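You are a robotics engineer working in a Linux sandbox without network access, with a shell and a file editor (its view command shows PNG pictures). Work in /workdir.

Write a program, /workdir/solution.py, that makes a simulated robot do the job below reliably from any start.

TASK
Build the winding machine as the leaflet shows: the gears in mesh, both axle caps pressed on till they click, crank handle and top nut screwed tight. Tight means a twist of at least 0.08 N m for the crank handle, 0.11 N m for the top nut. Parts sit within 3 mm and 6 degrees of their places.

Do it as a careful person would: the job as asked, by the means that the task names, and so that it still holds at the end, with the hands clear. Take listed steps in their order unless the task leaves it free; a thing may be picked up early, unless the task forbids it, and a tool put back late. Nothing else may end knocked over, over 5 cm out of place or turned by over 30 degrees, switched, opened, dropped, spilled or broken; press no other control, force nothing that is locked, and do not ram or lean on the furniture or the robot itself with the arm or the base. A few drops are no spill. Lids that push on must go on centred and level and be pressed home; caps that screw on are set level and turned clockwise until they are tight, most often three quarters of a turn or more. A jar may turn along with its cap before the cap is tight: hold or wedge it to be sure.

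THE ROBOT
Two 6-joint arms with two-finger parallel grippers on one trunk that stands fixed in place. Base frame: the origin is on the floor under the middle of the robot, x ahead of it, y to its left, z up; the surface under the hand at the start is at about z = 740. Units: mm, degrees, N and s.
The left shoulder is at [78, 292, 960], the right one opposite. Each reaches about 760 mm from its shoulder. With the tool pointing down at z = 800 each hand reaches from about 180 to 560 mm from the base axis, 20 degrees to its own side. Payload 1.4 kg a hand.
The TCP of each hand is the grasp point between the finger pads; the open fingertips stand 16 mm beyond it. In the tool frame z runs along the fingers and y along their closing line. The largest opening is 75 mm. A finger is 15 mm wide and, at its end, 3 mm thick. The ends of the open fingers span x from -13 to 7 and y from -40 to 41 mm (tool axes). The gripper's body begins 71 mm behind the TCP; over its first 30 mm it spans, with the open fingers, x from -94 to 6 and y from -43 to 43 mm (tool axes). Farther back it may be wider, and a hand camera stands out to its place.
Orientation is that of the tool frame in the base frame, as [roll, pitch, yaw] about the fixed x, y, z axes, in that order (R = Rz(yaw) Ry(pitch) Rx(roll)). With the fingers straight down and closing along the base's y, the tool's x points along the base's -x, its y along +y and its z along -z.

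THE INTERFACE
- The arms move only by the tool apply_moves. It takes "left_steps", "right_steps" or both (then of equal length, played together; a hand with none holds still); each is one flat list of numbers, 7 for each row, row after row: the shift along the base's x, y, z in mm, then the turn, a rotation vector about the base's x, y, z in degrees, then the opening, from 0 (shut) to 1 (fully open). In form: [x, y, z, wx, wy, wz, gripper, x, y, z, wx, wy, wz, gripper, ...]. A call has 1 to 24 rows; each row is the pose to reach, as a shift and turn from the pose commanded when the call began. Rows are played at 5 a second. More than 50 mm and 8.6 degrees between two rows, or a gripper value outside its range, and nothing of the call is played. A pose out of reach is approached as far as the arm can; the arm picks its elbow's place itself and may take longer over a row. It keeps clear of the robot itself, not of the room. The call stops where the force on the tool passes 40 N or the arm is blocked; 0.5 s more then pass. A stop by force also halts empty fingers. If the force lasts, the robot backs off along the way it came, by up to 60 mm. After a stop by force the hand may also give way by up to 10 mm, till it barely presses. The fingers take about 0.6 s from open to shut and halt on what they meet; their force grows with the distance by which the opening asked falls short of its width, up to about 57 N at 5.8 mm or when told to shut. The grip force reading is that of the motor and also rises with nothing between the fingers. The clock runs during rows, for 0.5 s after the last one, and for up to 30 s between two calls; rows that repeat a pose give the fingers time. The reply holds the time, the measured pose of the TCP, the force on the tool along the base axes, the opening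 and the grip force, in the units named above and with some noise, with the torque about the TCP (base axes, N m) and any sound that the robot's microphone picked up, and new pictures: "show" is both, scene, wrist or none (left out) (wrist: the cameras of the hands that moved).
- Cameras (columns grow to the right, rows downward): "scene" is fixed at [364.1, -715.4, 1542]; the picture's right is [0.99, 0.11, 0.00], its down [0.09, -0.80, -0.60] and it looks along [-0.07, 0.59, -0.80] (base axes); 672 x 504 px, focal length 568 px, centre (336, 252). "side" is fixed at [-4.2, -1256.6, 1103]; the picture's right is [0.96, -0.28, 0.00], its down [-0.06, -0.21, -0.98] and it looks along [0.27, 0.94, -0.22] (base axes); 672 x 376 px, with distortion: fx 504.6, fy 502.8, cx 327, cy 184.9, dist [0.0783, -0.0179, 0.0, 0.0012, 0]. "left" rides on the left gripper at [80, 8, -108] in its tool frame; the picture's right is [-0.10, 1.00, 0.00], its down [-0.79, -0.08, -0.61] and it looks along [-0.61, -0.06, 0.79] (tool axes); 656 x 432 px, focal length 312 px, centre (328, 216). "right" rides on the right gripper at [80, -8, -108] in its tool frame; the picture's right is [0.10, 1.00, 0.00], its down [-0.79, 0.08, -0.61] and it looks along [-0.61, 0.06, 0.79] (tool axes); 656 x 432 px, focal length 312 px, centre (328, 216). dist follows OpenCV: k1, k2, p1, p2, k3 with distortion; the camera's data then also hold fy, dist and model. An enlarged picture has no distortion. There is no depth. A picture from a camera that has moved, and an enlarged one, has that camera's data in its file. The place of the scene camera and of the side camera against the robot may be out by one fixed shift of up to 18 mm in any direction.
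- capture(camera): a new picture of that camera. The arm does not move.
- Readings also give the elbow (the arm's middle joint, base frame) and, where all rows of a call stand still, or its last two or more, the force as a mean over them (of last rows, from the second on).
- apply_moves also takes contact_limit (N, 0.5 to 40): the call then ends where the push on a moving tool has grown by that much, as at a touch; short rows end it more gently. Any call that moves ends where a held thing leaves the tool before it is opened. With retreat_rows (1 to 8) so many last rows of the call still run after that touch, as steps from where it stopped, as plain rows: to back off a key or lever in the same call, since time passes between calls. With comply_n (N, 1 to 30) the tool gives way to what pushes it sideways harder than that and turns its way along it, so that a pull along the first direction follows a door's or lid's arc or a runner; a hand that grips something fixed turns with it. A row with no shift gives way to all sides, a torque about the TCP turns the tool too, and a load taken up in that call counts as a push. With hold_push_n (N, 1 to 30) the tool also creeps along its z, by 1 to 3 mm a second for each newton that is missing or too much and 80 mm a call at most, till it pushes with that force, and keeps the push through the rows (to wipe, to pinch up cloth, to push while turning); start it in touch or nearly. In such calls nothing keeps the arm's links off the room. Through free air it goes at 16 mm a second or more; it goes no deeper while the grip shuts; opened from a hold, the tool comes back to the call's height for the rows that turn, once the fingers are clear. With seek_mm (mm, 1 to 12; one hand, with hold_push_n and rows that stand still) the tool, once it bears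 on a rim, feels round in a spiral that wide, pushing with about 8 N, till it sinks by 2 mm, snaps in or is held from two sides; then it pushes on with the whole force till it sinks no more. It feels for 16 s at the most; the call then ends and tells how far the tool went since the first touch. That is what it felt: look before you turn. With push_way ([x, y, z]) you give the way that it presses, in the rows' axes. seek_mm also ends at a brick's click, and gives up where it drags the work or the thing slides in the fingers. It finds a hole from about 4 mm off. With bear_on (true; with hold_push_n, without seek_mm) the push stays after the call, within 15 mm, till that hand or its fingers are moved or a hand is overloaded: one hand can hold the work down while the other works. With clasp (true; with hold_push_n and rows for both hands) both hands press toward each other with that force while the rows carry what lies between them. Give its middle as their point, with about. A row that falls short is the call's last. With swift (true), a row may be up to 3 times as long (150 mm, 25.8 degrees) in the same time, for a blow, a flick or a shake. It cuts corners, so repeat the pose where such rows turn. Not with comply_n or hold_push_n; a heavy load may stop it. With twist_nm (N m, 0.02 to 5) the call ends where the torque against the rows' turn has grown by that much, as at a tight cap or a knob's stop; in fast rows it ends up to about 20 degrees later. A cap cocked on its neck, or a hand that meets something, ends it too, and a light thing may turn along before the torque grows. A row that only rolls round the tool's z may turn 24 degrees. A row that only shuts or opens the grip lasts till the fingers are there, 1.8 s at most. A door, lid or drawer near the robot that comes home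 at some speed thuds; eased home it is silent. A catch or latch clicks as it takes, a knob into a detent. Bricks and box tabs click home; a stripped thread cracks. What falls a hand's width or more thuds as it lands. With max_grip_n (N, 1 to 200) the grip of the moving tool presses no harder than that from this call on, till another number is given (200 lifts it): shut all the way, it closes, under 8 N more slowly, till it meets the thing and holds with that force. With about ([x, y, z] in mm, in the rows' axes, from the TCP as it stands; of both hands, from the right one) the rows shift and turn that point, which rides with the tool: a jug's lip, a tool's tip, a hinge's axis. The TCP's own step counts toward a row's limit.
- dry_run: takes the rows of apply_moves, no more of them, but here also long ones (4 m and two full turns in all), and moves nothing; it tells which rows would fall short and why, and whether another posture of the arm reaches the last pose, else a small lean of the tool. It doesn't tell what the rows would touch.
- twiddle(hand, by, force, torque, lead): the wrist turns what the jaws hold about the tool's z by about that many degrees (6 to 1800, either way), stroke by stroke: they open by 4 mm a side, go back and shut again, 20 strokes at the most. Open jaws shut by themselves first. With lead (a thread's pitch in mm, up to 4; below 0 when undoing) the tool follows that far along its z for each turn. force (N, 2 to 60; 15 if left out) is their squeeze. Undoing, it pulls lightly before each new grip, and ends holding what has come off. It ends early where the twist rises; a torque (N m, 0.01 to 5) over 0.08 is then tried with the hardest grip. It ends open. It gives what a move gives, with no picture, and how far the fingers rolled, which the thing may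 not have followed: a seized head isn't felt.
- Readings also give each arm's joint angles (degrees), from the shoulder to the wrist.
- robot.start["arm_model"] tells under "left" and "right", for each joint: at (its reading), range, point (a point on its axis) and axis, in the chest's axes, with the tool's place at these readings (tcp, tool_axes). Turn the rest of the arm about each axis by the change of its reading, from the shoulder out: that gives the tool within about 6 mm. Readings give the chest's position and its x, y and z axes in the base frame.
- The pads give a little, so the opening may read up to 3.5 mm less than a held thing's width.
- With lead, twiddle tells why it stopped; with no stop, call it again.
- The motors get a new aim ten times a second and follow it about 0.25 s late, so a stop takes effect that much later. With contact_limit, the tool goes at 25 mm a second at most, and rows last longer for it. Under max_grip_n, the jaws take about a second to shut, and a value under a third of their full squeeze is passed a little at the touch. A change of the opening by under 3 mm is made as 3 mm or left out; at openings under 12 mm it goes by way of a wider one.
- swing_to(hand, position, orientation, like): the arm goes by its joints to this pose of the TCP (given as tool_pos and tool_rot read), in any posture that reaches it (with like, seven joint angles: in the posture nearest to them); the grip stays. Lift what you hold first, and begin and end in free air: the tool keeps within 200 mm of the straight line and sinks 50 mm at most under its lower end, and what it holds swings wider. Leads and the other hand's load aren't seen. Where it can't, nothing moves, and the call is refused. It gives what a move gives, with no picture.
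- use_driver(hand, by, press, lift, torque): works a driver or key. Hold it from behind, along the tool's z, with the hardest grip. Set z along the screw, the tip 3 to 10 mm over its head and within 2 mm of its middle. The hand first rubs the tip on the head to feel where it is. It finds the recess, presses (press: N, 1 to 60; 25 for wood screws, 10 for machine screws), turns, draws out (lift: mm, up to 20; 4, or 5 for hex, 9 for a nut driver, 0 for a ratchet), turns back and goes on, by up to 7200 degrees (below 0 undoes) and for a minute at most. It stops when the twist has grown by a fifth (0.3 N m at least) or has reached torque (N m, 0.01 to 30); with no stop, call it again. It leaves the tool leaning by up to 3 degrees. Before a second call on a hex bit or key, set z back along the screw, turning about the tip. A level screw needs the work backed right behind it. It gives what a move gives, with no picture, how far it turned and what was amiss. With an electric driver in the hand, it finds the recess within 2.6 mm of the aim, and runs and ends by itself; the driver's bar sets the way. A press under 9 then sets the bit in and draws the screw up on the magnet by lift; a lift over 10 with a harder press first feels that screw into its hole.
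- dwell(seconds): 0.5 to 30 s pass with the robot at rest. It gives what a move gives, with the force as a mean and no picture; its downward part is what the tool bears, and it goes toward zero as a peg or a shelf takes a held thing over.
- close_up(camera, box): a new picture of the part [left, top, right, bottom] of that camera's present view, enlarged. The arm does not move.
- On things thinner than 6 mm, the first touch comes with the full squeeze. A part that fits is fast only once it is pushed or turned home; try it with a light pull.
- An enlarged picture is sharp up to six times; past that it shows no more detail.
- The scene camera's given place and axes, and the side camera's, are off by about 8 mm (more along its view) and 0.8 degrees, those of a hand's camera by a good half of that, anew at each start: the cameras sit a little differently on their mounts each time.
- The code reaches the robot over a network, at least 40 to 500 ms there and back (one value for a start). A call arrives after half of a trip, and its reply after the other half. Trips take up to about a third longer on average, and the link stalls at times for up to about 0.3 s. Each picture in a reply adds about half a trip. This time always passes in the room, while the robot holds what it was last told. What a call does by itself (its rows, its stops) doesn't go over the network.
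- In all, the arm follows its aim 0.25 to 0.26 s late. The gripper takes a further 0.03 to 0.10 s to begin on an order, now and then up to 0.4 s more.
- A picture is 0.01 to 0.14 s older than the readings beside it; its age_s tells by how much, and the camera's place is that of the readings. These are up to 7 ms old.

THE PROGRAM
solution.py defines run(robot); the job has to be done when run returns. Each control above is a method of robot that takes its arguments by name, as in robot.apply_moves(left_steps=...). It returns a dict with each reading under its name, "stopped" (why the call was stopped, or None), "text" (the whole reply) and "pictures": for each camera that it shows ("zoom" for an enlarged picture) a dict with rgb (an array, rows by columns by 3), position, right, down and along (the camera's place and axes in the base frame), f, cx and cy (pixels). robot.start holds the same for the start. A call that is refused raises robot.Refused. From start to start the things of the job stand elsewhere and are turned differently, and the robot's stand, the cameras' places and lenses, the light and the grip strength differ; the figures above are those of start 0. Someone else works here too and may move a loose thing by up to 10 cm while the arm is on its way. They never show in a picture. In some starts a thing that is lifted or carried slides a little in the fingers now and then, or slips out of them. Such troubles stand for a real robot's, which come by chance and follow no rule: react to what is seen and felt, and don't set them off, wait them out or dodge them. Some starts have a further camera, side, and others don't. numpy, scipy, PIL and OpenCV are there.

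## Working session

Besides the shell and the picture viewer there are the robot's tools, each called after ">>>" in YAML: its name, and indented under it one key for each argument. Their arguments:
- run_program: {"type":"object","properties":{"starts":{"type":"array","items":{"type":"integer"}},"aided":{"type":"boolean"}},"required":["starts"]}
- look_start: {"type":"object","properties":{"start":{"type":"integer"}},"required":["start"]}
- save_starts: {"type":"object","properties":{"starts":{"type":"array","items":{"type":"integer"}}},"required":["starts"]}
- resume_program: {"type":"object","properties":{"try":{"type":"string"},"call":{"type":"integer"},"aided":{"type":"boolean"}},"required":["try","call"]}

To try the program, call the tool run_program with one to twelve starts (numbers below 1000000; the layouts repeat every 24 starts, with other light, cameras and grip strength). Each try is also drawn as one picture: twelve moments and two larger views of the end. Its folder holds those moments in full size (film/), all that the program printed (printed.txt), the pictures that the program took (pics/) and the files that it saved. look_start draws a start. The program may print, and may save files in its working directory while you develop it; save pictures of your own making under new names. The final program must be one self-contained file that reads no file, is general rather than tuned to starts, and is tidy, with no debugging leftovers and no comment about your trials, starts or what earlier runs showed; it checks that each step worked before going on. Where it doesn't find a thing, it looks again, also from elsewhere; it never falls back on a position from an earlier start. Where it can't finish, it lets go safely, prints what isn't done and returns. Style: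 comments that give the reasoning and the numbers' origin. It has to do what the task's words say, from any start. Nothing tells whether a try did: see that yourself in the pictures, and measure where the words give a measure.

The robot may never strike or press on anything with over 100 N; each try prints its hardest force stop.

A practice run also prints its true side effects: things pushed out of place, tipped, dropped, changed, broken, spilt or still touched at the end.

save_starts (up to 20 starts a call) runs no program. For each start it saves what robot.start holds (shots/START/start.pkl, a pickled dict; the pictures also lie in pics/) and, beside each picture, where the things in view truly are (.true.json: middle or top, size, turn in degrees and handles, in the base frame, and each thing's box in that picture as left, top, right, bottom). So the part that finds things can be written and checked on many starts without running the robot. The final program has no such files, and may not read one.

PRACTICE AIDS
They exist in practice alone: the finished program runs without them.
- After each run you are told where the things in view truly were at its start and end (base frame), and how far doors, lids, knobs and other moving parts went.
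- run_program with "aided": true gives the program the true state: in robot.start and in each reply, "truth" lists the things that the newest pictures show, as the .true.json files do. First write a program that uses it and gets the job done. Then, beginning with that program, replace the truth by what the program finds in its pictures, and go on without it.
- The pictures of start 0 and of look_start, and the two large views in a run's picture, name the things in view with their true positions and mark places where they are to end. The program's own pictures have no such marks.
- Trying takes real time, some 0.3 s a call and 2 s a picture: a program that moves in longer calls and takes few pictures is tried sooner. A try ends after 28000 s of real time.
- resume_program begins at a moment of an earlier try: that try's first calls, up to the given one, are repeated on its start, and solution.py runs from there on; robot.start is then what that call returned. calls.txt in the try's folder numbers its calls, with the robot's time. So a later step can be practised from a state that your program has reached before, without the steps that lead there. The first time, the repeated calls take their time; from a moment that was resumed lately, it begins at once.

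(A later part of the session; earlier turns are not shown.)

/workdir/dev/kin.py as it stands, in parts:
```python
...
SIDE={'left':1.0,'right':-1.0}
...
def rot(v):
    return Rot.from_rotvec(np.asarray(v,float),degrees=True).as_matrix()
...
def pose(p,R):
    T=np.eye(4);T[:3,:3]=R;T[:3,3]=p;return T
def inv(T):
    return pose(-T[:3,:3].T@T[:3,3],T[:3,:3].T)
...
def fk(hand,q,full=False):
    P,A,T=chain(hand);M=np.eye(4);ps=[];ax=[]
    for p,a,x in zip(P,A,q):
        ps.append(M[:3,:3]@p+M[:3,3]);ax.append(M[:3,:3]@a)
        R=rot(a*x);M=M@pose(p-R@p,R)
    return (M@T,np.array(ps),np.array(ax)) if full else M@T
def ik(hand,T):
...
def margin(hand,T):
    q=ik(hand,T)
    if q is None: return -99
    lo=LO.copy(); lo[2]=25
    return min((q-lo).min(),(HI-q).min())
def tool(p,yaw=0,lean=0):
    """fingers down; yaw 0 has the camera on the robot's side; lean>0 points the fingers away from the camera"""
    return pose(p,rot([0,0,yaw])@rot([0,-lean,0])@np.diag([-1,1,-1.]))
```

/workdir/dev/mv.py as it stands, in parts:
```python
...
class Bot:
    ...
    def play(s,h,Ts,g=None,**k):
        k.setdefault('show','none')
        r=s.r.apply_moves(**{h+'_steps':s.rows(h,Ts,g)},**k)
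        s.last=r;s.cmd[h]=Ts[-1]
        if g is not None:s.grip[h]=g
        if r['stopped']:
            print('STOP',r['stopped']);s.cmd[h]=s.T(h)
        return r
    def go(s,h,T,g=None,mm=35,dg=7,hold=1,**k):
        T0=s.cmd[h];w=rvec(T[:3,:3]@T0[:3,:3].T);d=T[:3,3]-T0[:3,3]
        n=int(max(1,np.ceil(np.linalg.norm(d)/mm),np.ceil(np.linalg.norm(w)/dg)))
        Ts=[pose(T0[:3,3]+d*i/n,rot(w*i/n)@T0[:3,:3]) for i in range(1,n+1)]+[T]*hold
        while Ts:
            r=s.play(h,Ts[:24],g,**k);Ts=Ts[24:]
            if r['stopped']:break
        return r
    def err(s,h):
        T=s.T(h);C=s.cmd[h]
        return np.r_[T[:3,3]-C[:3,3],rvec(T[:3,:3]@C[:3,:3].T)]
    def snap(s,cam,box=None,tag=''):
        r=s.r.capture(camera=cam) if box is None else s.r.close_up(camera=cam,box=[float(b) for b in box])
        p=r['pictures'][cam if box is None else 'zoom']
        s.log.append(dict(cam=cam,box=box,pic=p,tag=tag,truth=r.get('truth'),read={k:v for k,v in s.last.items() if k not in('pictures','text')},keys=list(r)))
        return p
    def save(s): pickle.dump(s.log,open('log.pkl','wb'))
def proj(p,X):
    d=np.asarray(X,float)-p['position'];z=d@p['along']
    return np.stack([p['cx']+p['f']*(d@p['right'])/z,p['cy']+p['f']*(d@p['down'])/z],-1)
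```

View /workdir/runs/005_start11/pics/005_right.png

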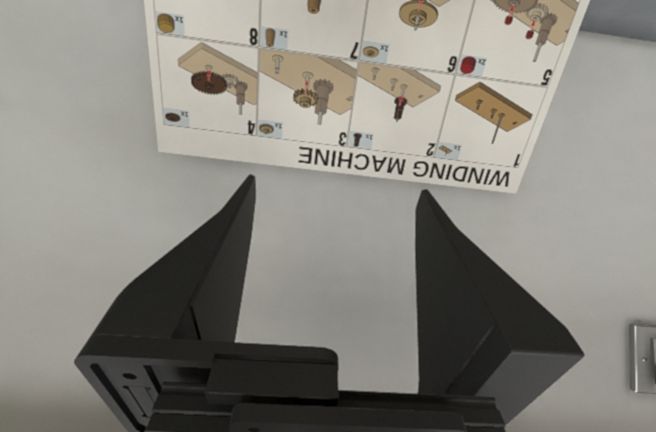

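```bash
cd /workdir; cat > solution.py <<'E'
import sys;sys.path.insert(0,'/workdir/dev')
from mv import *
def run(robot):
    b=Bot(robot)
    r=b.go('left',tool([280,380,980]))
    r=b.go('right',tool([400,-100,1020],0,20))
    r=b.go('right',tool([510,-58,960],0,32),hold=3);print(b.err('right'))
    p=b.snap('right')
    for (x,z) in [(695,885),(635,795)]:
      for y in [80,-50,-180]:
        u=proj(p,[x,y,z]);print(u)
        b.snap('right',[max(0,u[0]-100),max(0,u[1]-66),min(656,u[0]+100),max(0,u[1]-66)+132])
    b.save()
E
```

```text
(no output)
```

>>> run_program:
  starts: [11]
  aided: true

```text
start 11: the program ran to its end; ended at 7 s after 10 calls; force stops 0; side effects: none; picture: runs/006_start11/film.png
truly, at the start (base frame, mm): machine base middle [377.0, -55.0, 816.0], turned -161.0 degrees; large gear middle [488.0, -333.0, 757.0], turned -89.0 degrees; idler gear middle [363.0, -347.0, 757.0], turned -139.0 degrees; spindle gear middle [339.0, -462.0, 780.0], turned -27.0 degrees; yarn plate middle [406.0, 157.0, 754.0], turned 130.0 degrees; winding core middle [297.0, 255.0, 776.0], turned 97.0 degrees; yarn guide middle [467.0, 279.0, 801.0], turned -19.0 degrees; axle cap middle [259.0, -359.0, 747.0], turned 17.0 degrees; axle cap middle [552.0, -422.0, 753.0], turned -130.0 degrees; crank handle middle [284.0, -322.0, 755.0], turned -95.0 degrees; top nut middle [386.0, 289.0, 754.0], turned 152.0 degrees; machine parts board middle [391.0, 242.0, 751.0], turned -109.0 degrees; gear board middle [424.0, -370.0, 749.0], turned -89.0 degrees; machine leaflet middle [699.0, -49.0, 873.0], turned -90.0 degrees
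truly, at the end (base frame, mm): machine base middle [377.0, -55.0, 816.0], turned -161.0 degrees; large gear middle [488.0, -333.0, 757.0], turned -89.0 degrees; idler gear middle [363.0, -347.0, 757.0], turned -139.0 degrees; spindle gear middle [339.0, -462.0, 780.0], turned -27.0 degrees; yarn plate middle [406.0, 157.0, 754.0], turned 130.0 degrees; winding core middle [297.0, 255.0, 776.0], turned 97.0 degrees; yarn guide middle [467.0, 279.0, 801.0], turned -19.0 degrees; axle cap middle [259.0, -359.0, 747.0], turned 17.0 degrees; axle cap middle [552.0, -422.0, 753.0], turned -130.0 degrees; crank handle middle [284.0, -322.0, 755.0], turned -95.0 degrees; top nut middle [386.0, 289.0, 754.0], turned 152.0 degrees; machine leaflet middle [699.0, -49.0, 873.0], turned -90.0 degrees; machine parts board middle [391.0, 242.0, 751.0], turned -109.0 degrees; gear board middle [424.0, -370.0, 749.0], turned -89.0 degrees
[-7.5  -1.7   2.7   0.6   1.4  -0.14]
[440.7 219.5]
[325.24 211.65]
[204.31 203.43]
[456.43 119.3 ]
[333.31 108.42]
[203.93  96.98]
```

```bash
cd /workdir; python3 - <<'E'
import pickle,cv2,numpy as np
L=pickle.load(open('runs/006_start11/log.pkl','rb'))
ims=[l['pic']['rgb'][::-1,::-1,::-1] for l in L]
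print([i.shape for i in ims])
ims=[cv2.resize(i,(656,432)) for i in ims]
cv2.imwrite('v/a.png',np.vstack([np.hstack(ims[1:4]),np.hstack(ims[4:7])]))
cv2.imwrite('v/b.png',ims[0])
E
```

```text
[(432, 656, 3), (432, 656, 3), (432, 656, 3), (432, 656, 3), (432, 656, 3), (432, 656, 3), (432, 656, 3)]
```

View /workdir/v/a.png

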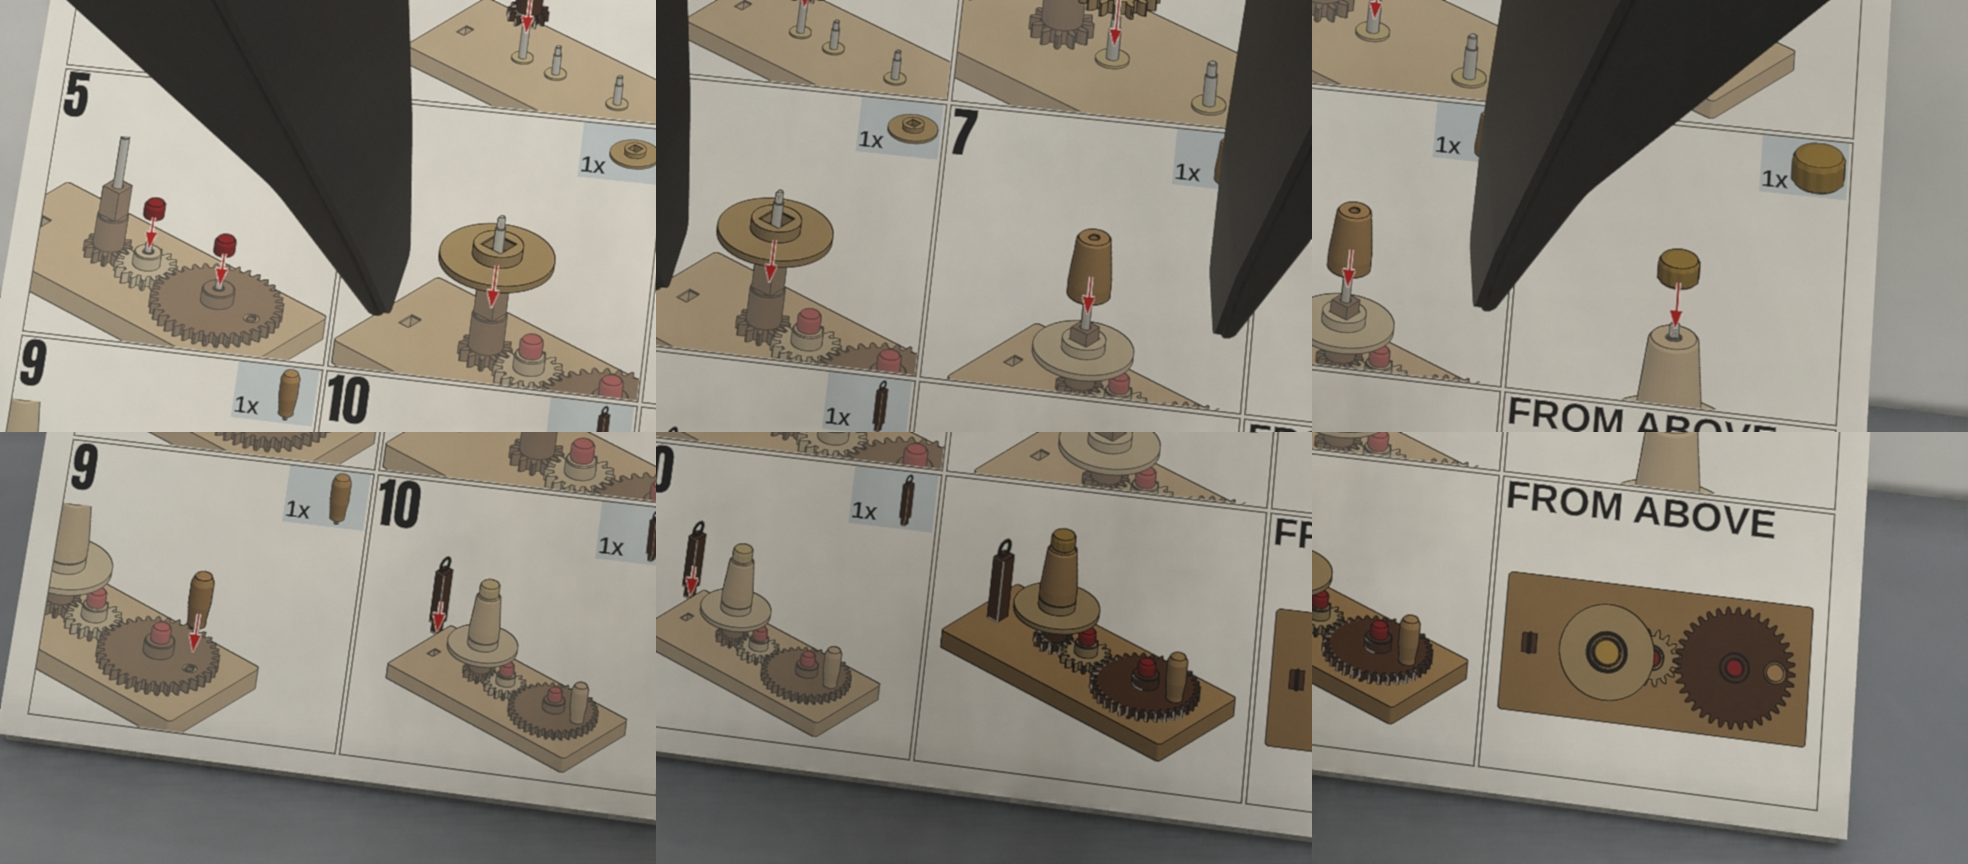

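```bash
cd /workdir; cat >> dev/mv.py <<'E'
def zoom_at(b,h,X,rad,p=None,tag=''):
    """zoom on a ball"""
    T=b.T(h)@b.cam[h]
    d=(inv(T)@np.r_[X,1])[:3];u=np.array([328+311.6*d[0]/d[2],216+311.6*d[1]/d[2]])
    hh=min(215,max(36,311.6*rad/d[2]*1.1));hw=hh*656/432
    u=np.clip(u,[hw,hh],[656-hw,432-hh])
    return b.snap(h,[u[0]-hw,u[1]-hh,u[0]+hw,u[1]+hh],tag)
def campose(p): return pose(p['position'],np.array([p['right'],p['down'],p['along']]).T)
def mkcam(b):
    b.cam={h:inv(b.T(h))@campose(b.r.start['pictures'][h]) for h in SIDE}
def truth(r): 
    d={}
    for t in r['truth']:
        n=t['name'];n=n+'2' if n in d else n;d[n]=t
    return d
E
cat > solution.py <<'E'
import sys;sys.path.insert(0,'/workdir/dev')
from mv import *
import time
def run(robot):
    b=Bot(robot);mkcam(b);t=truth(robot.start);t0=time.time()
    for h,names in (('right',['large gear','idler gear','spindle gear','axle cap','crank handle']),('left',['yarn plate','winding core','yarn guide','top nut'])):
        for n in names:
            c=np.array(t[n]['centre']);rad=max(t[n]['size'])/2+18
            for lean,dx,dz in((0,20,110),(35,0,70)):
                if n=='yarn guide': dz+=35
                T=tool([c[0]+dx,c[1],c[2]+dz],0,lean)
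                if margin(h,T)<0: print('skip',n,lean);continue
                b.go(h,T,hold=2);print(n,b.err(h))
                b.snap(h,tag=n);zoom_at(b,h,c,rad,tag=n)
            b.go(h,pose(b.cmd[h][:3,3]*[1,1,0]+[0,0,920],b.cmd[h][:3,:3]))
    print(time.time()-t0)
    h='right'
    b.go(h,tool([350,-250,850]),hold=3)
    for ax in range(3):
      for d in [1,1,1,1,1,1,-1,-1,-1,-1,-1,-1,-1,-1]:
        T=b.cmd[h].copy();T[ax,3]+=d;b.go(h,T,hold=1);print(ax,T[:3,3],b.T(h)[:3,3],b.err(h)[3:],b.last['right_force'])
    print(time.time()-t0)
    b.save()
E
```

```text
(no output)
```

>>> run_program:
  starts: [11]
  aided: true

```text
start 11: the program ran to its end; ended at 93 s after 103 calls; force stops 0; side effects: none; picture: runs/007_start11/film.png
truly, at the start (base frame, mm): machine base middle [377.0, -55.0, 816.0], turned -161.0 degrees; large gear middle [488.0, -333.0, 757.0], turned -89.0 degrees; idler gear middle [363.0, -347.0, 757.0], turned -139.0 degrees; spindle gear middle [339.0, -462.0, 780.0], turned -27.0 degrees; yarn plate middle [406.0, 157.0, 754.0], turned 130.0 degrees; winding core middle [297.0, 255.0, 776.0], turned 97.0 degrees; yarn guide middle [467.0, 279.0, 801.0], turned -19.0 degrees; axle cap middle [259.0, -359.0, 747.0], turned 17.0 degrees; axle cap middle [552.0, -422.0, 753.0], turned -130.0 degrees; crank handle middle [284.0, -322.0, 755.0], turned -95.0 degrees; top nut middle [386.0, 289.0, 754.0], turned 152.0 degrees; machine parts board middle [391.0, 242.0, 751.0], turned -109.0 degrees; gear board middle [424.0, -370.0, 749.0], turned -89.0 degrees; machine leaflet middle [699.0, -49.0, 873.0], turned -90.0 degrees
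truly, at the end (base frame, mm): machine base middle [377.0, -55.0, 816.0], turned -161.0 degrees; large gear middle [488.0, -333.0, 757.0], turned -89.0 degrees; idler gear middle [363.0, -347.0, 757.0], turned -139.0 degrees; spindle gear middle [339.0, -462.0, 780.0], turned -27.0 degrees; yarn plate middle [406.0, 157.0, 754.0], turned 130.0 degrees; winding core middle [297.0, 255.0, 776.0], turned 97.0 degrees; yarn guide middle [467.0, 279.0, 801.0], turned -19.0 degrees; axle cap middle [259.0, -359.0, 747.0], turned 17.0 degrees; axle cap middle [552.0, -422.0, 753.0], turned -130.0 degrees; crank handle middle [284.0, -322.0, 755.0], turned -95.0 degrees; top nut middle [386.0, 289.0, 754.0], turned 152.0 degrees; gear board middle [424.0, -370.0, 749.0], turned -89.0 degrees; machine parts board middle [391.0, 242.0, 751.0], turned -109.0 degrees; machine leaflet middle [699.0, -49.0, 873.0], turned -90.0 degrees
truly, parts that move: light switch rocker turns from -7 (shut) to 7 (open) degrees: 7 at the start, 7 to 7 on the way, 7 at the end
 -250.  850.] [ 355.6 -251.   854.4] [0.1 1.4 0.4] [0.0, -1.3, 1.5]
0 [ 350. -250.  850.] [ 355.6 -251.   854.5] [0.1 1.4 0.4] [1.0, -0.2, 0.9]
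0 [ 349. -250.  850.] [ 355.6 -251.   854.5] [0.1 1.4 0.4] [2.5, -0.1, 1.0]
0 [ 348. -250.  850.] [ 354.1 -251.   853.8] [0.09 1.6  0.4 ] [2.7, -0.6, 0.1]
1 [ 348. -249.  850.] [ 353.9 -250.7  853.8] [0.09 1.6  0.4 ] [2.7, 0.3, 0.6]
1 [ 348. -248.  850.] [ 353.7 -249.3  853.9] [0.09 1.7  0.4 ] [3.2, -0.8, 0.9]
1 [ 348. -247.  850.] [ 353.4 -248.4  853.8] [0.09 1.7  0.4 ] [2.3, -0.3, 0.7]
1 [ 348. -246.  850.] [ 353.1 -247.3  853.7] [0.1 1.7 0.3] [1.9, -0.7, 1.0]
1 [ 348. -245.  850.] [ 352.8 -246.5  853.7] [0.09 1.7  0.4 ] [1.3, 0.0, 0.7]
1 [ 348. -244.  850.] [ 352.9 -245.3  853.6] [0.1 1.7 0.3] [2.4, -0.7, 1.3]
1 [ 348. -245.  850.] [ 352.8 -245.3  853.5] [0.1 1.7 0.3] [2.6, -0.9, 0.9]
1 [ 348. -246.  850.] [ 352.8 -245.6  853.5] [0.1 1.7 0.3] [2.6, -0.6, 0.2]
1 [ 348. -247.  850.] [ 352.6 -246.4  853.3] [0.1 1.8 0.2] [2.3, 0.2, -0.5]
1 [ 348. -248.  850.] [ 352.6 -246.7  853.3] [0.1 1.8 0.2] [0.9, 1.1, 0.3]
1 [ 348. -249.  850.] [ 352.6 -247.2  853.5] [-0.   1.8  0.1] [3.3, -0.2, 1.3]
1 [ 348. -250.  850.] [ 352.6 -247.4  853.5] [-0.   1.8  0.1] [3.4, 1.1, 1.2]
1 [ 348. -251.  850.] [ 352.5 -247.6  853.4] [-0.   1.8  0.1] [2.0, 1.2, 1.3]
1 [ 348. -252.  850.] [ 352.5 -248.6  853.5] [ 0.   1.8 -0.1] [2.7, 1.7, 0.7]
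2 [ 348. -252.  851.] [ 352.3 -248.7  853.5] [ 0.   1.8 -0.1] [1.8, 0.9, 0.4]
2 [ 348. -252.  852.] [ 352.1 -248.8  853.6] [ 0.   1.9 -0.1] [2.0, 1.0, -0.2]
2 [ 348. -252.  853.] [ 352.  -248.9  853.7] [ 0.   1.9 -0.1] [1.3, 1.3, -0.8]
2 [ 348. -252.  854.] [ 352.1 -248.9  853.8] [ 0.   1.9 -0.1] [1.4, 1.4, -0.1]
2 [ 348. -252.  855.] [ 351.7 -249.   853.9] [ 0.   2.  -0.1] [1.1, 0.9, -0.6]
2 [ 348. -252.  856.] [ 350.4 -249.1  854.1] [ 0.   2.3 -0.1] [0.6, 1.2, -1.5]
2 [ 348. -252.  855.] [ 350.4 -249.3  854.1] [ 0.   2.3 -0.1] [1.0, 1.3, -1.2]
2 [ 348. -252.  854.] [ 350.5 -249.4  854. ] [ 0.   2.3 -0.2] [0.6, 0.4, -0.5]
2 [ 348. -252.  853.] [ 350.6 -249.4  854. ] [ 0.   2.2 -0.2] [1.9, 1.1, -0.3]
2 [ 348. -252.  852.] [ 350.6 -249.4  853.9] [ 0.   2.2 -0.2] [3.2, 1.1, 0.3]
2 [ 348. -252.  851.] [ 350.6 -249.5  853.8] [ 0.   2.2 -0.2] [2.0, 1.2, 0.1]
2 [ 348. -252.  850.] [ 350.6 -249.5  853.7] [ 0.   2.2 -0.2] [2.9, 1.1, 0.8]
2 [ 348. -252.  849.] [ 350.7 -249.5  853.6] [ 0.   2.2 -0.2] [2.2, 0.6, 0.8]
2 [ 348. -252.  848.] [ 351.1 -249.7  853.6] [ 0.   2.2 -0.2] [2.5, 2.1, 1.9]
60.186089277267456
```

```bash
cd /workdir; cat runs/007_start11/printed.txt; cat > dev/mos.py <<'E'
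import pickle,cv2,numpy as np,sys
def mosaic(ims,nc,path,sc=1.0):
    ims=[cv2.resize(i,(int(656*sc),int(432*sc)),interpolation=cv2.INTER_AREA) for i in ims]
    while len(ims)%nc: ims.append(ims[0]*0)
    cv2.imwrite(path,np.vstack([np.hstack(ims[i:i+nc]) for i in range(0,len(ims),nc)]))
E
python3 - <<'E'
import sys;sys.path.insert(0,'dev')
from mos import *
L=pickle.load(open('runs/007_start11/log.pkl','rb'))
ims=[l['pic']['rgb'][::-1,::-1,::-1] for l in L if l['box']]
mosaic(ims[:9],3,'v/a.png');mosaic(ims[9:],3,'v/b.png')
E
```

```text
large gear [ 1.3  4.3  4.6  0.1 -0.7 -0.4]
large gear [-2.9   2.2  -7.7  -0.49  2.2  -0.53]
idler gear [ 0.   5.1  1.5  0.6 -0.9 -0.4]
idler gear [-2.4   0.5  -3.6   0.09  1.9  -0.64]
spindle gear [-0.4   4.8   0.3   0.6  -1.1  -0.29]
spindle gear [-1.2   0.6  -3.6   0.51  1.7  -0.76]
axle cap [-1.1  1.4 -1.   0.5 -0.7  0.5]
axle cap [-0.1   0.1   1.7   0.11  3.8  -0.85]
crank handle [-0.3   0.2  -0.4   0.69  1.8   0.49]
crank handle [-0.8  -0.5   2.9  -0.33  3.3  -0.52]
yarn plate [-7.5 -2.   2.9 -0.1  1.1  0.2]
yarn plate [-0.3   0.6  -5.7   0.34  1.7  -0.48]
winding core [-3.  -0.4 -2.7  0.7 -0.3  0.4]
winding core [ 0.2   1.3   1.2  -0.16  0.6  -0.31]
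skip yarn guide 0
yarn guide [-7.5   0.6  -1.5   0.08  0.7   0.56]
top nut [-1.6 -1.4  0.9  0.5 -0.4  0.2]
top nut [-0.2  -1.   -3.7  -0.58  1.2   0.2 ]
38.050814151763916
0 [ 351. -250.  850.] [ 351.2 -252.4  853.8] [0.09 1.6  0.4 ] [-5.3, -2.2, 0.2]
0 [ 352. -250.  850.] [ 352.5 -251.7  854.3] [0.1 1.4 0.4] [-5.9, -1.5, -1.0]
0 [ 353. -250.  850.] [ 353.9 -251.5  855.1] [0.1 1.4 0.4] [-5.1, -1.4, -0.4]
0 [ 354. -250.  850.] [ 353.9 -251.5  855. ] [0.1 1.4 0.4] [-5.0, -2.5, -0.6]
0 [ 355. -250.  850.] [ 354.8 -251.7  854.7] [0.1 1.4 0.4] [-4.9, -1.0, -0.7]
0 [ 356. -250.  850.] [ 355.3 -251.6  854.3] [0.09 1.5  0.4 ] [-6.6, -1.5, 0.3]
0 [ 355. -250.  850.] [ 355.3 -251.5  854.4] [0.09 1.5  0.4 ] [-4.7, -1.4, 0.3]
0 [ 354. -250.  850.] [ 355.5 -251.2  854.3] [0.1 1.4 0.4] [-2.7, -1.1, 0.7]
0 [ 353. -250.  850.] [ 355.6 -251.2  854.4] [0.1 1.4 0.4] [-1.3, -0.7, 0.6]
0 [ 352. -250.  850.] [ 355.6 -251.2  854.4] [0.1 1.4 0.4] [-0.9, -0.4, 0.8]
0 [ 351. -250.  850.] [ 355.6 -251.   854.4] [0.1 1.4 0.4] [0.0, -1.3, 1.5]
0 [ 350. -250.  850.] [ 355.6 -251.   854.5] [0.1 1.4 0.4] [1.0, -0.2, 0.9]
0 [ 349. -250.  850.] [ 355.6 -251.   854.5] [0.1 1.4 0.4] [2.5, -0.1, 1.0]
0 [ 348. -250.  850.] [ 354.1 -251.   853.8] [0.09 1.6  0.4 ] [2.7, -0.6, 0.1]
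1 [ 348. -249.  850.] [ 353.9 -250.7  853.8] [0.09 1.6  0.4 ] [2.7, 0.3, 0.6]
1 [ 348. -248.  850.] [ 353.7 -249.3  853.9] [0.09 1.7  0.4 ] [3.2, -0.8, 0.9]
1 [ 348. -247.  850.] [ 353.4 -248.4  853.8] [0.09 1.7  0.4 ] [2.3, -0.3, 0.7]
1 [ 348. -246.  850.] [ 353.1 -247.3  853.7] [0.1 1.7 0.3] [1.9, -0.7, 1.0]
1 [ 348. -245.  850.] [ 352.8 -246.5  853.7] [0.09 1.7  0.4 ] [1.3, 0.0, 0.7]
1 [ 348. -244.  850.] [ 352.9 -245.3  853.6] [0.1 1.7 0.3] [2.4, -0.7, 1.3]
1 [ 348. -245.  850.] [ 352.8 -245.3  853.5] [0.1 1.7 0.3] [2.6, -0.9, 0.9]
1 [ 348. -246.  850.] [ 352.8 -245.6  853.5] [0.1 1.7 0.3] [2.6, -0.6, 0.2]
1 [ 348. -247.  850.] [ 352.6 -246.4  853.3] [0.1 1.8 0.2] [2.3, 0.2, -0.5]
1 [ 348. -248.  850.] [ 352.6 -246.7  853.3] [0.1 1.8 0.2] [0.9, 1.1, 0.3]
1 [ 348. -249.  850.] [ 352.6 -247.2  853.5] [-0.   1.8  0.1] [3.3, -0.2, 1.3]
1 [ 348. -250.  850.] [ 352.6 -247.4  853.5] [-0.   1.8  0.1] [3.4, 1.1, 1.2]
1 [ 348. -251.  850.] [ 352.5 -247.6  853.4] [-0.   1.8  0.1] [2.0, 1.2, 1.3]
1 [ 348. -252.  850.] [ 352.5 -248.6  853.5] [ 0.   1.8 -0.1] [2.7, 1.7, 0.7]
2 [ 348. -252.  851.] [ 352.3 -248.7  853.5] [ 0.   1.8 -0.1] [1.8, 0.9, 0.4]
2 [ 348. -252.  852.] [ 352.1 -248.8  853.6] [ 0.   1.9 -0.1] [2.0, 1.0, -0.2]
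2 [ 348. -252.  853.] [ 352.  -248.9  853.7] [ 0.   1.9 -0.1] [1.3, 1.3, -0.8]
2 [ 348. -252.  854.] [ 352.1 -248.9  853.8] [ 0.   1.9 -0.1] [1.4, 1.4, -0.1]
2 [ 348. -252.  855.] [ 351.7 -249.   853.9] [ 0.   2.  -0.1] [1.1, 0.9, -0.6]
2 [ 348. -252.  856.] [ 350.4 -249.1  854.1] [ 0.   2.3 -0.1] [0.6, 1.2, -1.5]
2 [ 348. -252.  855.] [ 350.4 -249.3  854.1] [ 0.   2.3 -0.1] [1.0, 1.3, -1.2]
2 [ 348. -252.  854.] [ 350.5 -249.4  854. ] [ 0.   2.3 -0.2] [0.6, 0.4, -0.5]
2 [ 348. -252.  853.] [ 350.6 -249.4  854. ] [ 0.   2.2 -0.2] [1.9, 1.1, -0.3]
2 [ 348. -252.  852.] [ 350.6 -249.4  853.9] [ 0.   2.2 -0.2] [3.2, 1.1, 0.3]
2 [ 348. -252.  851.] [ 350.6 -249.5  853.8] [ 0.   2.2 -0.2] [2.0, 1.2, 0.1]
2 [ 348. -252.  850.] [ 350.6 -249.5  853.7] [ 0.   2.2 -0.2] [2.9, 1.1, 0.8]
2 [ 348. -252.  849.] [ 350.7 -249.5  853.6] [ 0.   2.2 -0.2] [2.2, 0.6, 0.8]
2 [ 348. -252.  848.] [ 351.1 -249.7  853.6] [ 0.   2.2 -0.2] [2.5, 2.1, 1.9]
60.186089277267456
```

View /workdir/v/a.png

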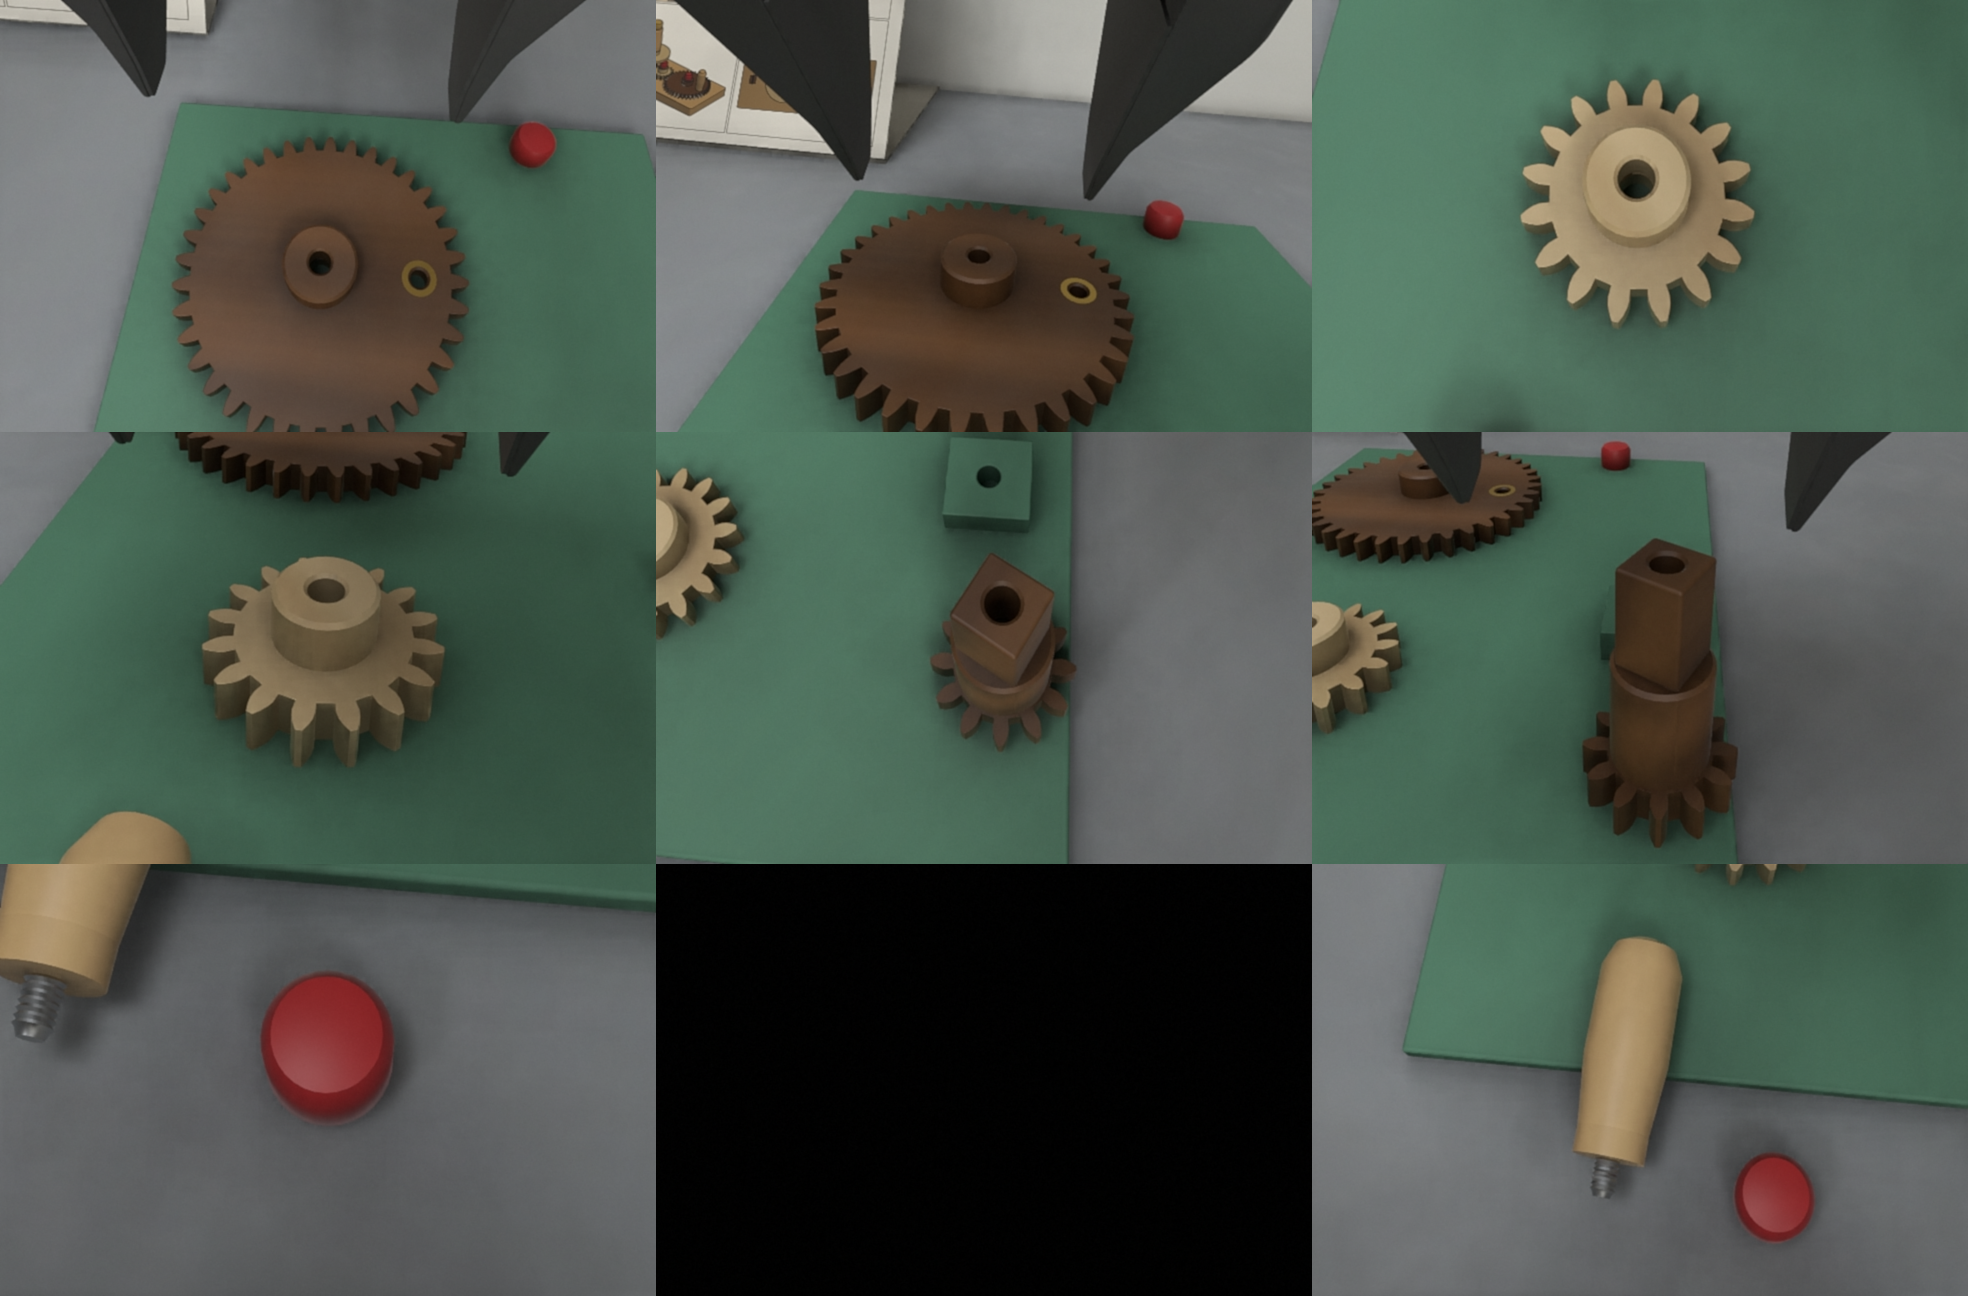

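View /workdir/v/b.png

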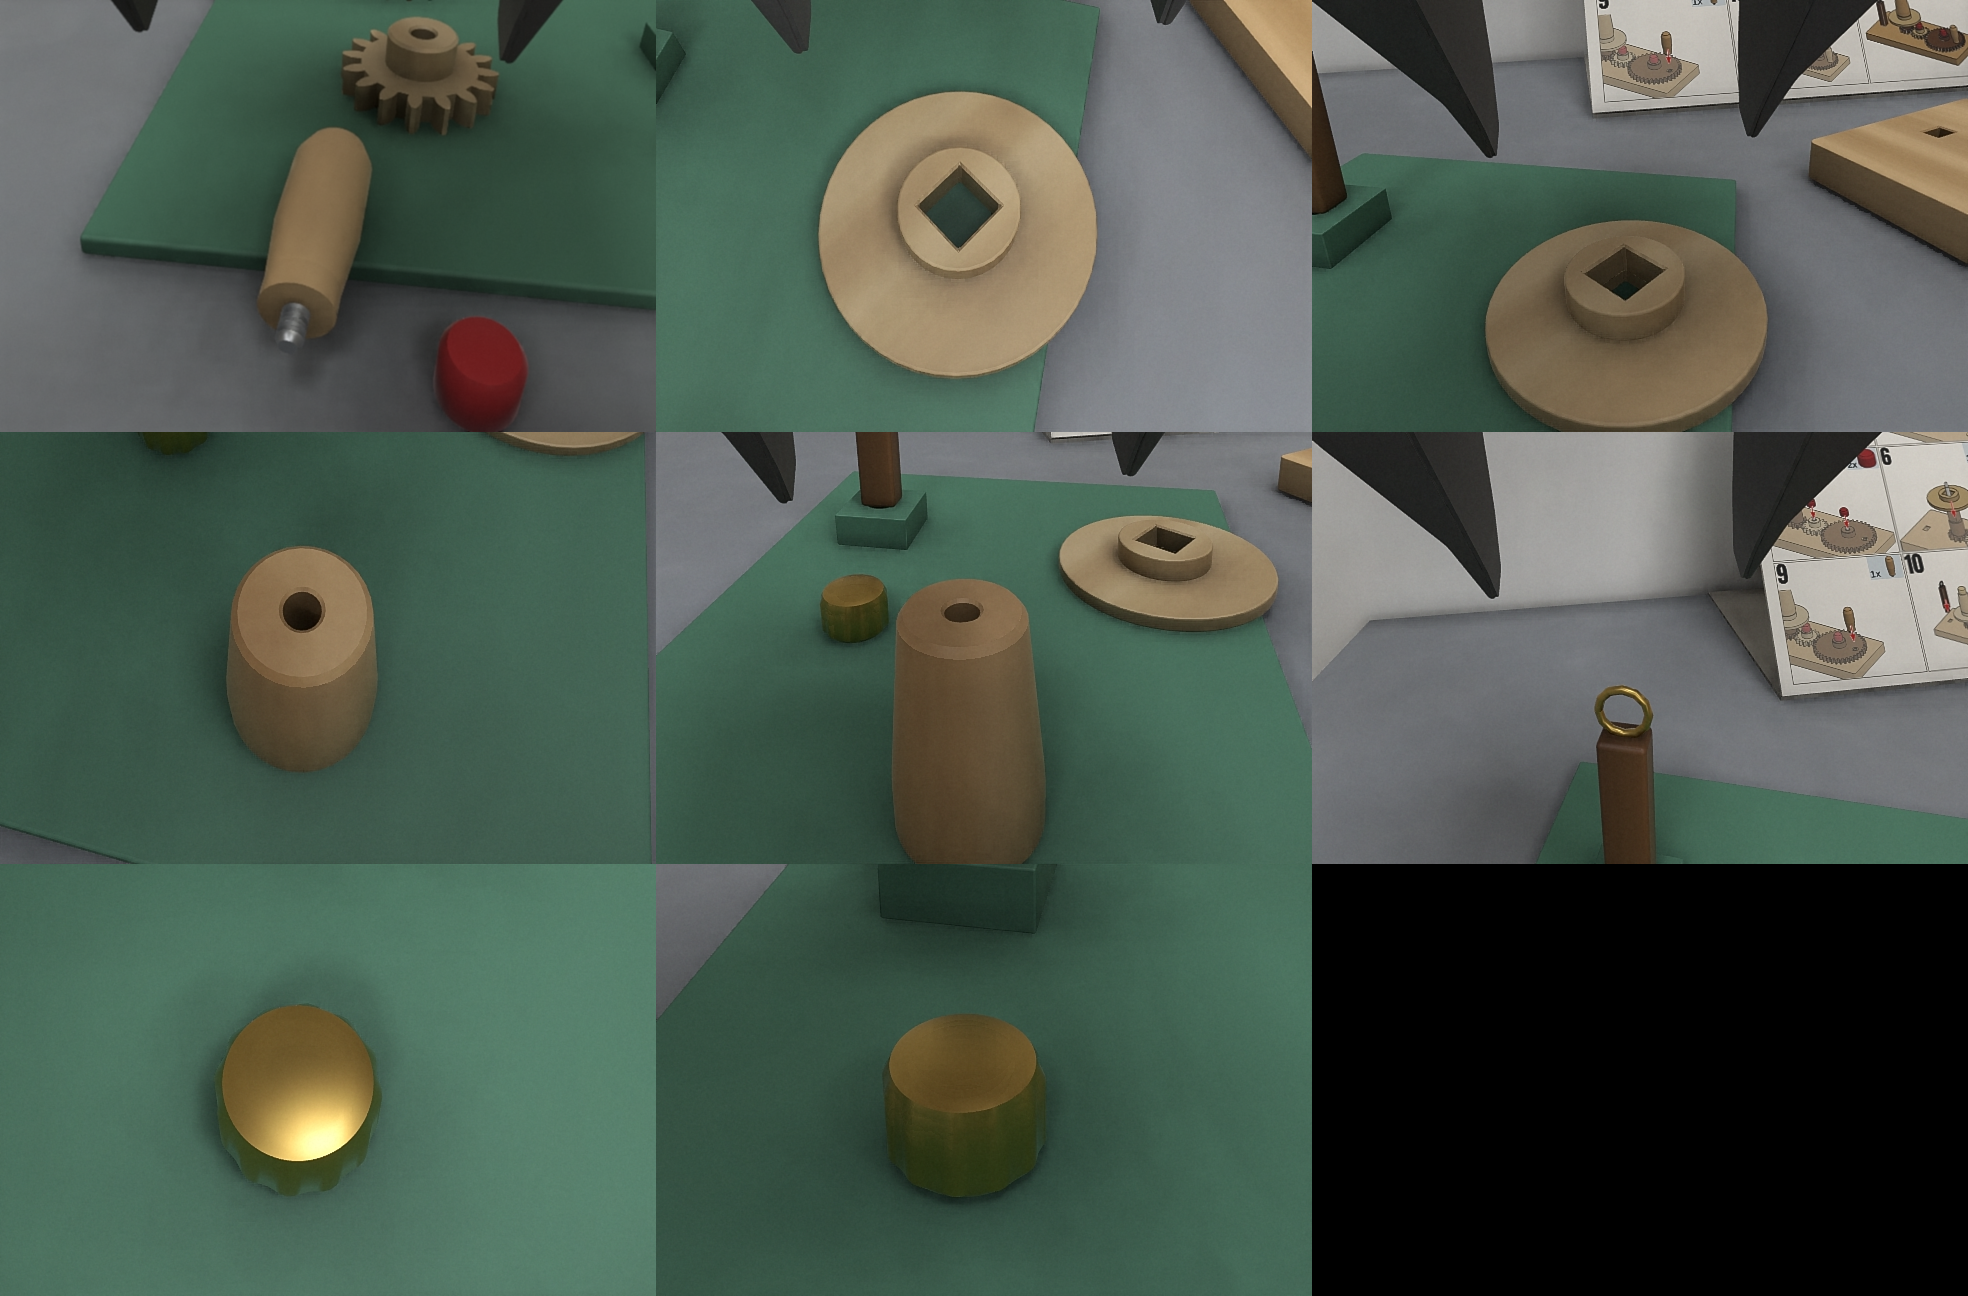

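```bash
cd /workdir; cat > solution.py <<'E'
import sys;sys.path.insert(0,'/workdir/dev')
from mv import *
import time
def run(robot):
    b=Bot(robot);mkcam(b);t=truth(robot.start);rng=np.random.default_rng(1)
    c=np.array(t['machine base']['centre']);c[2]=770
    yw=t['machine base']['yaw'];ex=rot([0,0,yw])[:,0]
    park={h:tool([250,420*SIDE[h],960]) for h in SIDE}
    for h in SIDE: b.go(h,park[h])
    for h in SIDE:
        for g in (1,.6,.3,0.0):
            b.go(h,park[h],g=g,hold=4);b.snap(h,tag='fing');b.snap(h,[328-150,150,328+150,150+198],tag='fingz')
        b.go(h,park[h],g=1)
        n=0
        while n<22:
            yaw=rng.uniform(-100,100)-40*SIDE[h];lean=rng.uniform(-20,30)
            R=rot(rng.normal(0,5,3))@tool([0,0,0],yaw,lean)[:3,:3]
            d=rng.uniform(230,330)
            T=pose([0,0,0],R);C=T@b.cam[h]
            T[:3,3]=c+rng.normal(0,15,3)-(C@np.r_[np.array([0,-.25,1])*d,1])[:3]
            if margin(h,T)<3 or T[2,3]<925 or (T@b.cam[h])[0,3]<200 or T[0,3]>520: continue
            q0=ik(h,b.cmd[h]);q1=ik(h,T);k=int(np.ceil(np.abs(q1-q0).sum()/6))+1
            Ts=[fk(h,q0+(q1-q0)*i/k) for i in range(1,k+1)]
            if min(x[2,3] for x in Ts)<920: continue
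            Ts+=[T]*2
            while Ts: b.play(h,Ts[:24]);Ts=Ts[24:]
            b.snap(h,tag='base');b.log[-1]['cmd']=b.cmd[h].copy()
            if n%4==0:
                zoom_at(b,h,c+[0,0,10]+ex*75,25,tag='z');zoom_at(b,h,c-ex*40+[0,0,110],20,tag='z');zoom_at(b,h,c-ex*115,20,tag='z')
            n+=1
        b.go(h,tool([330,100*SIDE[h],960],0,10));b.go(h,park[h])
    # joint hysteresis
    h='right';b.go(h,tool([380,-250,850]),hold=3);q0=ik(h,b.cmd[h]);H=[]
    for i in range(60):
        q=q0+np.array([1,1,1,2.5,2.5,2.5])*rng.normal(0,.7,6) if i%3==0 else q+np.array([1,1,1,2.5,2.5,2.5])*rng.normal(0,.2,6)
        b.play(h,[fk(h,q)]*2);H.append((q,ik(h,b.T(h)),b.last['right_force'],b.last['right_wrist_torque']))
    pickle.dump(H,open('hyst.pkl','wb'))
    b.save()
E
```

```text
(no output)
```

>>> run_program:
  starts: [11,13]
  aided: true

```text
start 11: the program crashed; ended at 319 s after 202 calls; force stops 0; side effects: none; picture: runs/008_start11/film.png
truly, at the start (base frame, mm): machine base middle [377.0, -55.0, 816.0], turned -161.0 degrees; large gear middle [488.0, -333.0, 757.0], turned -89.0 degrees; idler gear middle [363.0, -347.0, 757.0], turned -139.0 degrees; spindle gear middle [339.0, -462.0, 780.0], turned -27.0 degrees; yarn plate middle [406.0, 157.0, 754.0], turned 130.0 degrees; winding core middle [297.0, 255.0, 776.0], turned 97.0 degrees; yarn guide middle [467.0, 279.0, 801.0], turned -19.0 degrees; axle cap middle [259.0, -359.0, 747.0], turned 17.0 degrees; axle cap middle [552.0, -422.0, 753.0], turned -130.0 degrees; crank handle middle [284.0, -322.0, 755.0], turned -95.0 degrees; top nut middle [386.0, 289.0, 754.0], turned 152.0 degrees; machine parts board middle [391.0, 242.0, 751.0], turned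 -109.0 degrees; gear board middle [424.0, -370.0, 749.0], turned -89.0 degrees; machine leaflet middle [699.0, -49.0, 873.0], turned -90.0 degrees
truly, at the end (base frame, mm): machine base middle [377.0, -55.0, 816.0], turned -161.0 degrees; large gear middle [488.0, -333.0, 757.0], turned -89.0 degrees; idler gear middle [363.0, -347.0, 757.0], turned -139.0 degrees; spindle gear middle [339.0, -462.0, 780.0], turned -27.0 degrees; yarn plate middle [406.0, 157.0, 754.0], turned 130.0 degrees; winding core middle [297.0, 255.0, 776.0], turned 97.0 degrees; yarn guide middle [467.0, 279.0, 801.0], turned -19.0 degrees; axle cap middle [259.0, -359.0, 747.0], turned 17.0 degrees; axle cap middle [552.0, -422.0, 753.0], turned -130.0 degrees; crank handle middle [284.0, -322.0, 755.0], turned -95.0 degrees; top nut middle [386.0, 289.0, 754.0], turned 152.0 degrees; gear board middle [424.0, -370.0, 749.0], turned -89.0 degrees; machine parts board middle [391.0, 242.0, 751.0], turned -109.0 degrees; machine leaflet middle [699.0, -49.0, 873.0], turned -90.0 degrees
Traceback (most recent call last):
  File "solution.py", line 36, in run
    b.play(h,[fk(h,q)]*2);H.append((q,ik(h,b.T(h)),b.last['right_force'],b.last['right_wrist_torque']))
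    ~~~~~~^^^^^^^^^^^^^^^
  File "/workdir/dev/mv.py", line 18, in play
    r=s.r.apply_moves(**{h+'_steps':s.rows(h,Ts,g)},**k)
Refused: row 1 steps farther than a row can; nothing moved

start 13: the program ran to its end; ended at 372 s after 238 calls; force stops 0; side effects: none; picture: runs/008_start13/film.png
truly, at the start (base frame, mm): machine base middle [384.0, -54.0, 816.0], turned -1.0 degrees; large gear middle [478.0, -255.0, 757.0], turned 177.0 degrees; idler gear middle [275.0, -346.0, 757.0], turned -11.0 degrees; spindle gear middle [266.0, -227.0, 780.0], turned -68.0 degrees; yarn plate middle [366.0, 186.0, 754.0], turned -43.0 degrees; winding core middle [575.0, 349.0, 770.0], turned -83.0 degrees; yarn guide middle [462.0, 314.0, 801.0], turned -2.0 degrees; axle cap middle [396.0, -436.0, 750.0], turned 167.0 degrees; axle cap middle [440.0, -366.0, 753.0], turned -93.0 degrees; crank handle middle [555.0, -417.0, 749.0], turned 165.0 degrees; top nut middle [267.0, 229.0, 754.0], turned 136.0 degrees; machine parts board middle [400.0, 256.0, 751.0], turned -92.0 degrees; gear board middle [395.0, -318.0, 749.0], turned -94.0 degrees; machine leaflet middle [659.0, -14.0, 873.0], turned -89.0 degrees
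truly, at the end (base frame, mm): machine base middle [384.0, -54.0, 816.0], turned -1.0 degrees; large gear middle [478.0, -255.0, 757.0], turned 177.0 degrees; idler gear middle [275.0, -346.0, 757.0], turned -11.0 degrees; spindle gear middle [266.0, -227.0, 780.0], turned -68.0 degrees; yarn plate middle [366.0, 186.0, 754.0], turned -43.0 degrees; winding core middle [575.0, 349.0, 770.0], turned -83.0 degrees; yarn guide middle [462.0, 314.0, 801.0], turned -2.0 degrees; axle cap middle [396.0, -436.0, 750.0], turned 167.0 degrees; axle cap middle [440.0, -366.0, 753.0], turned -93.0 degrees; crank handle middle [555.0, -417.0, 749.0], turned 165.0 degrees; top nut middle [267.0, 229.0, 754.0], turned 136.0 degrees; gear board middle [395.0, -318.0, 749.0], turned -94.0 degrees; machine parts board middle [400.0, 256.0, 751.0], turned -92.0 degrees; machine leaflet middle [659.0, -14.0, 873.0], turned -89.0 degrees
```

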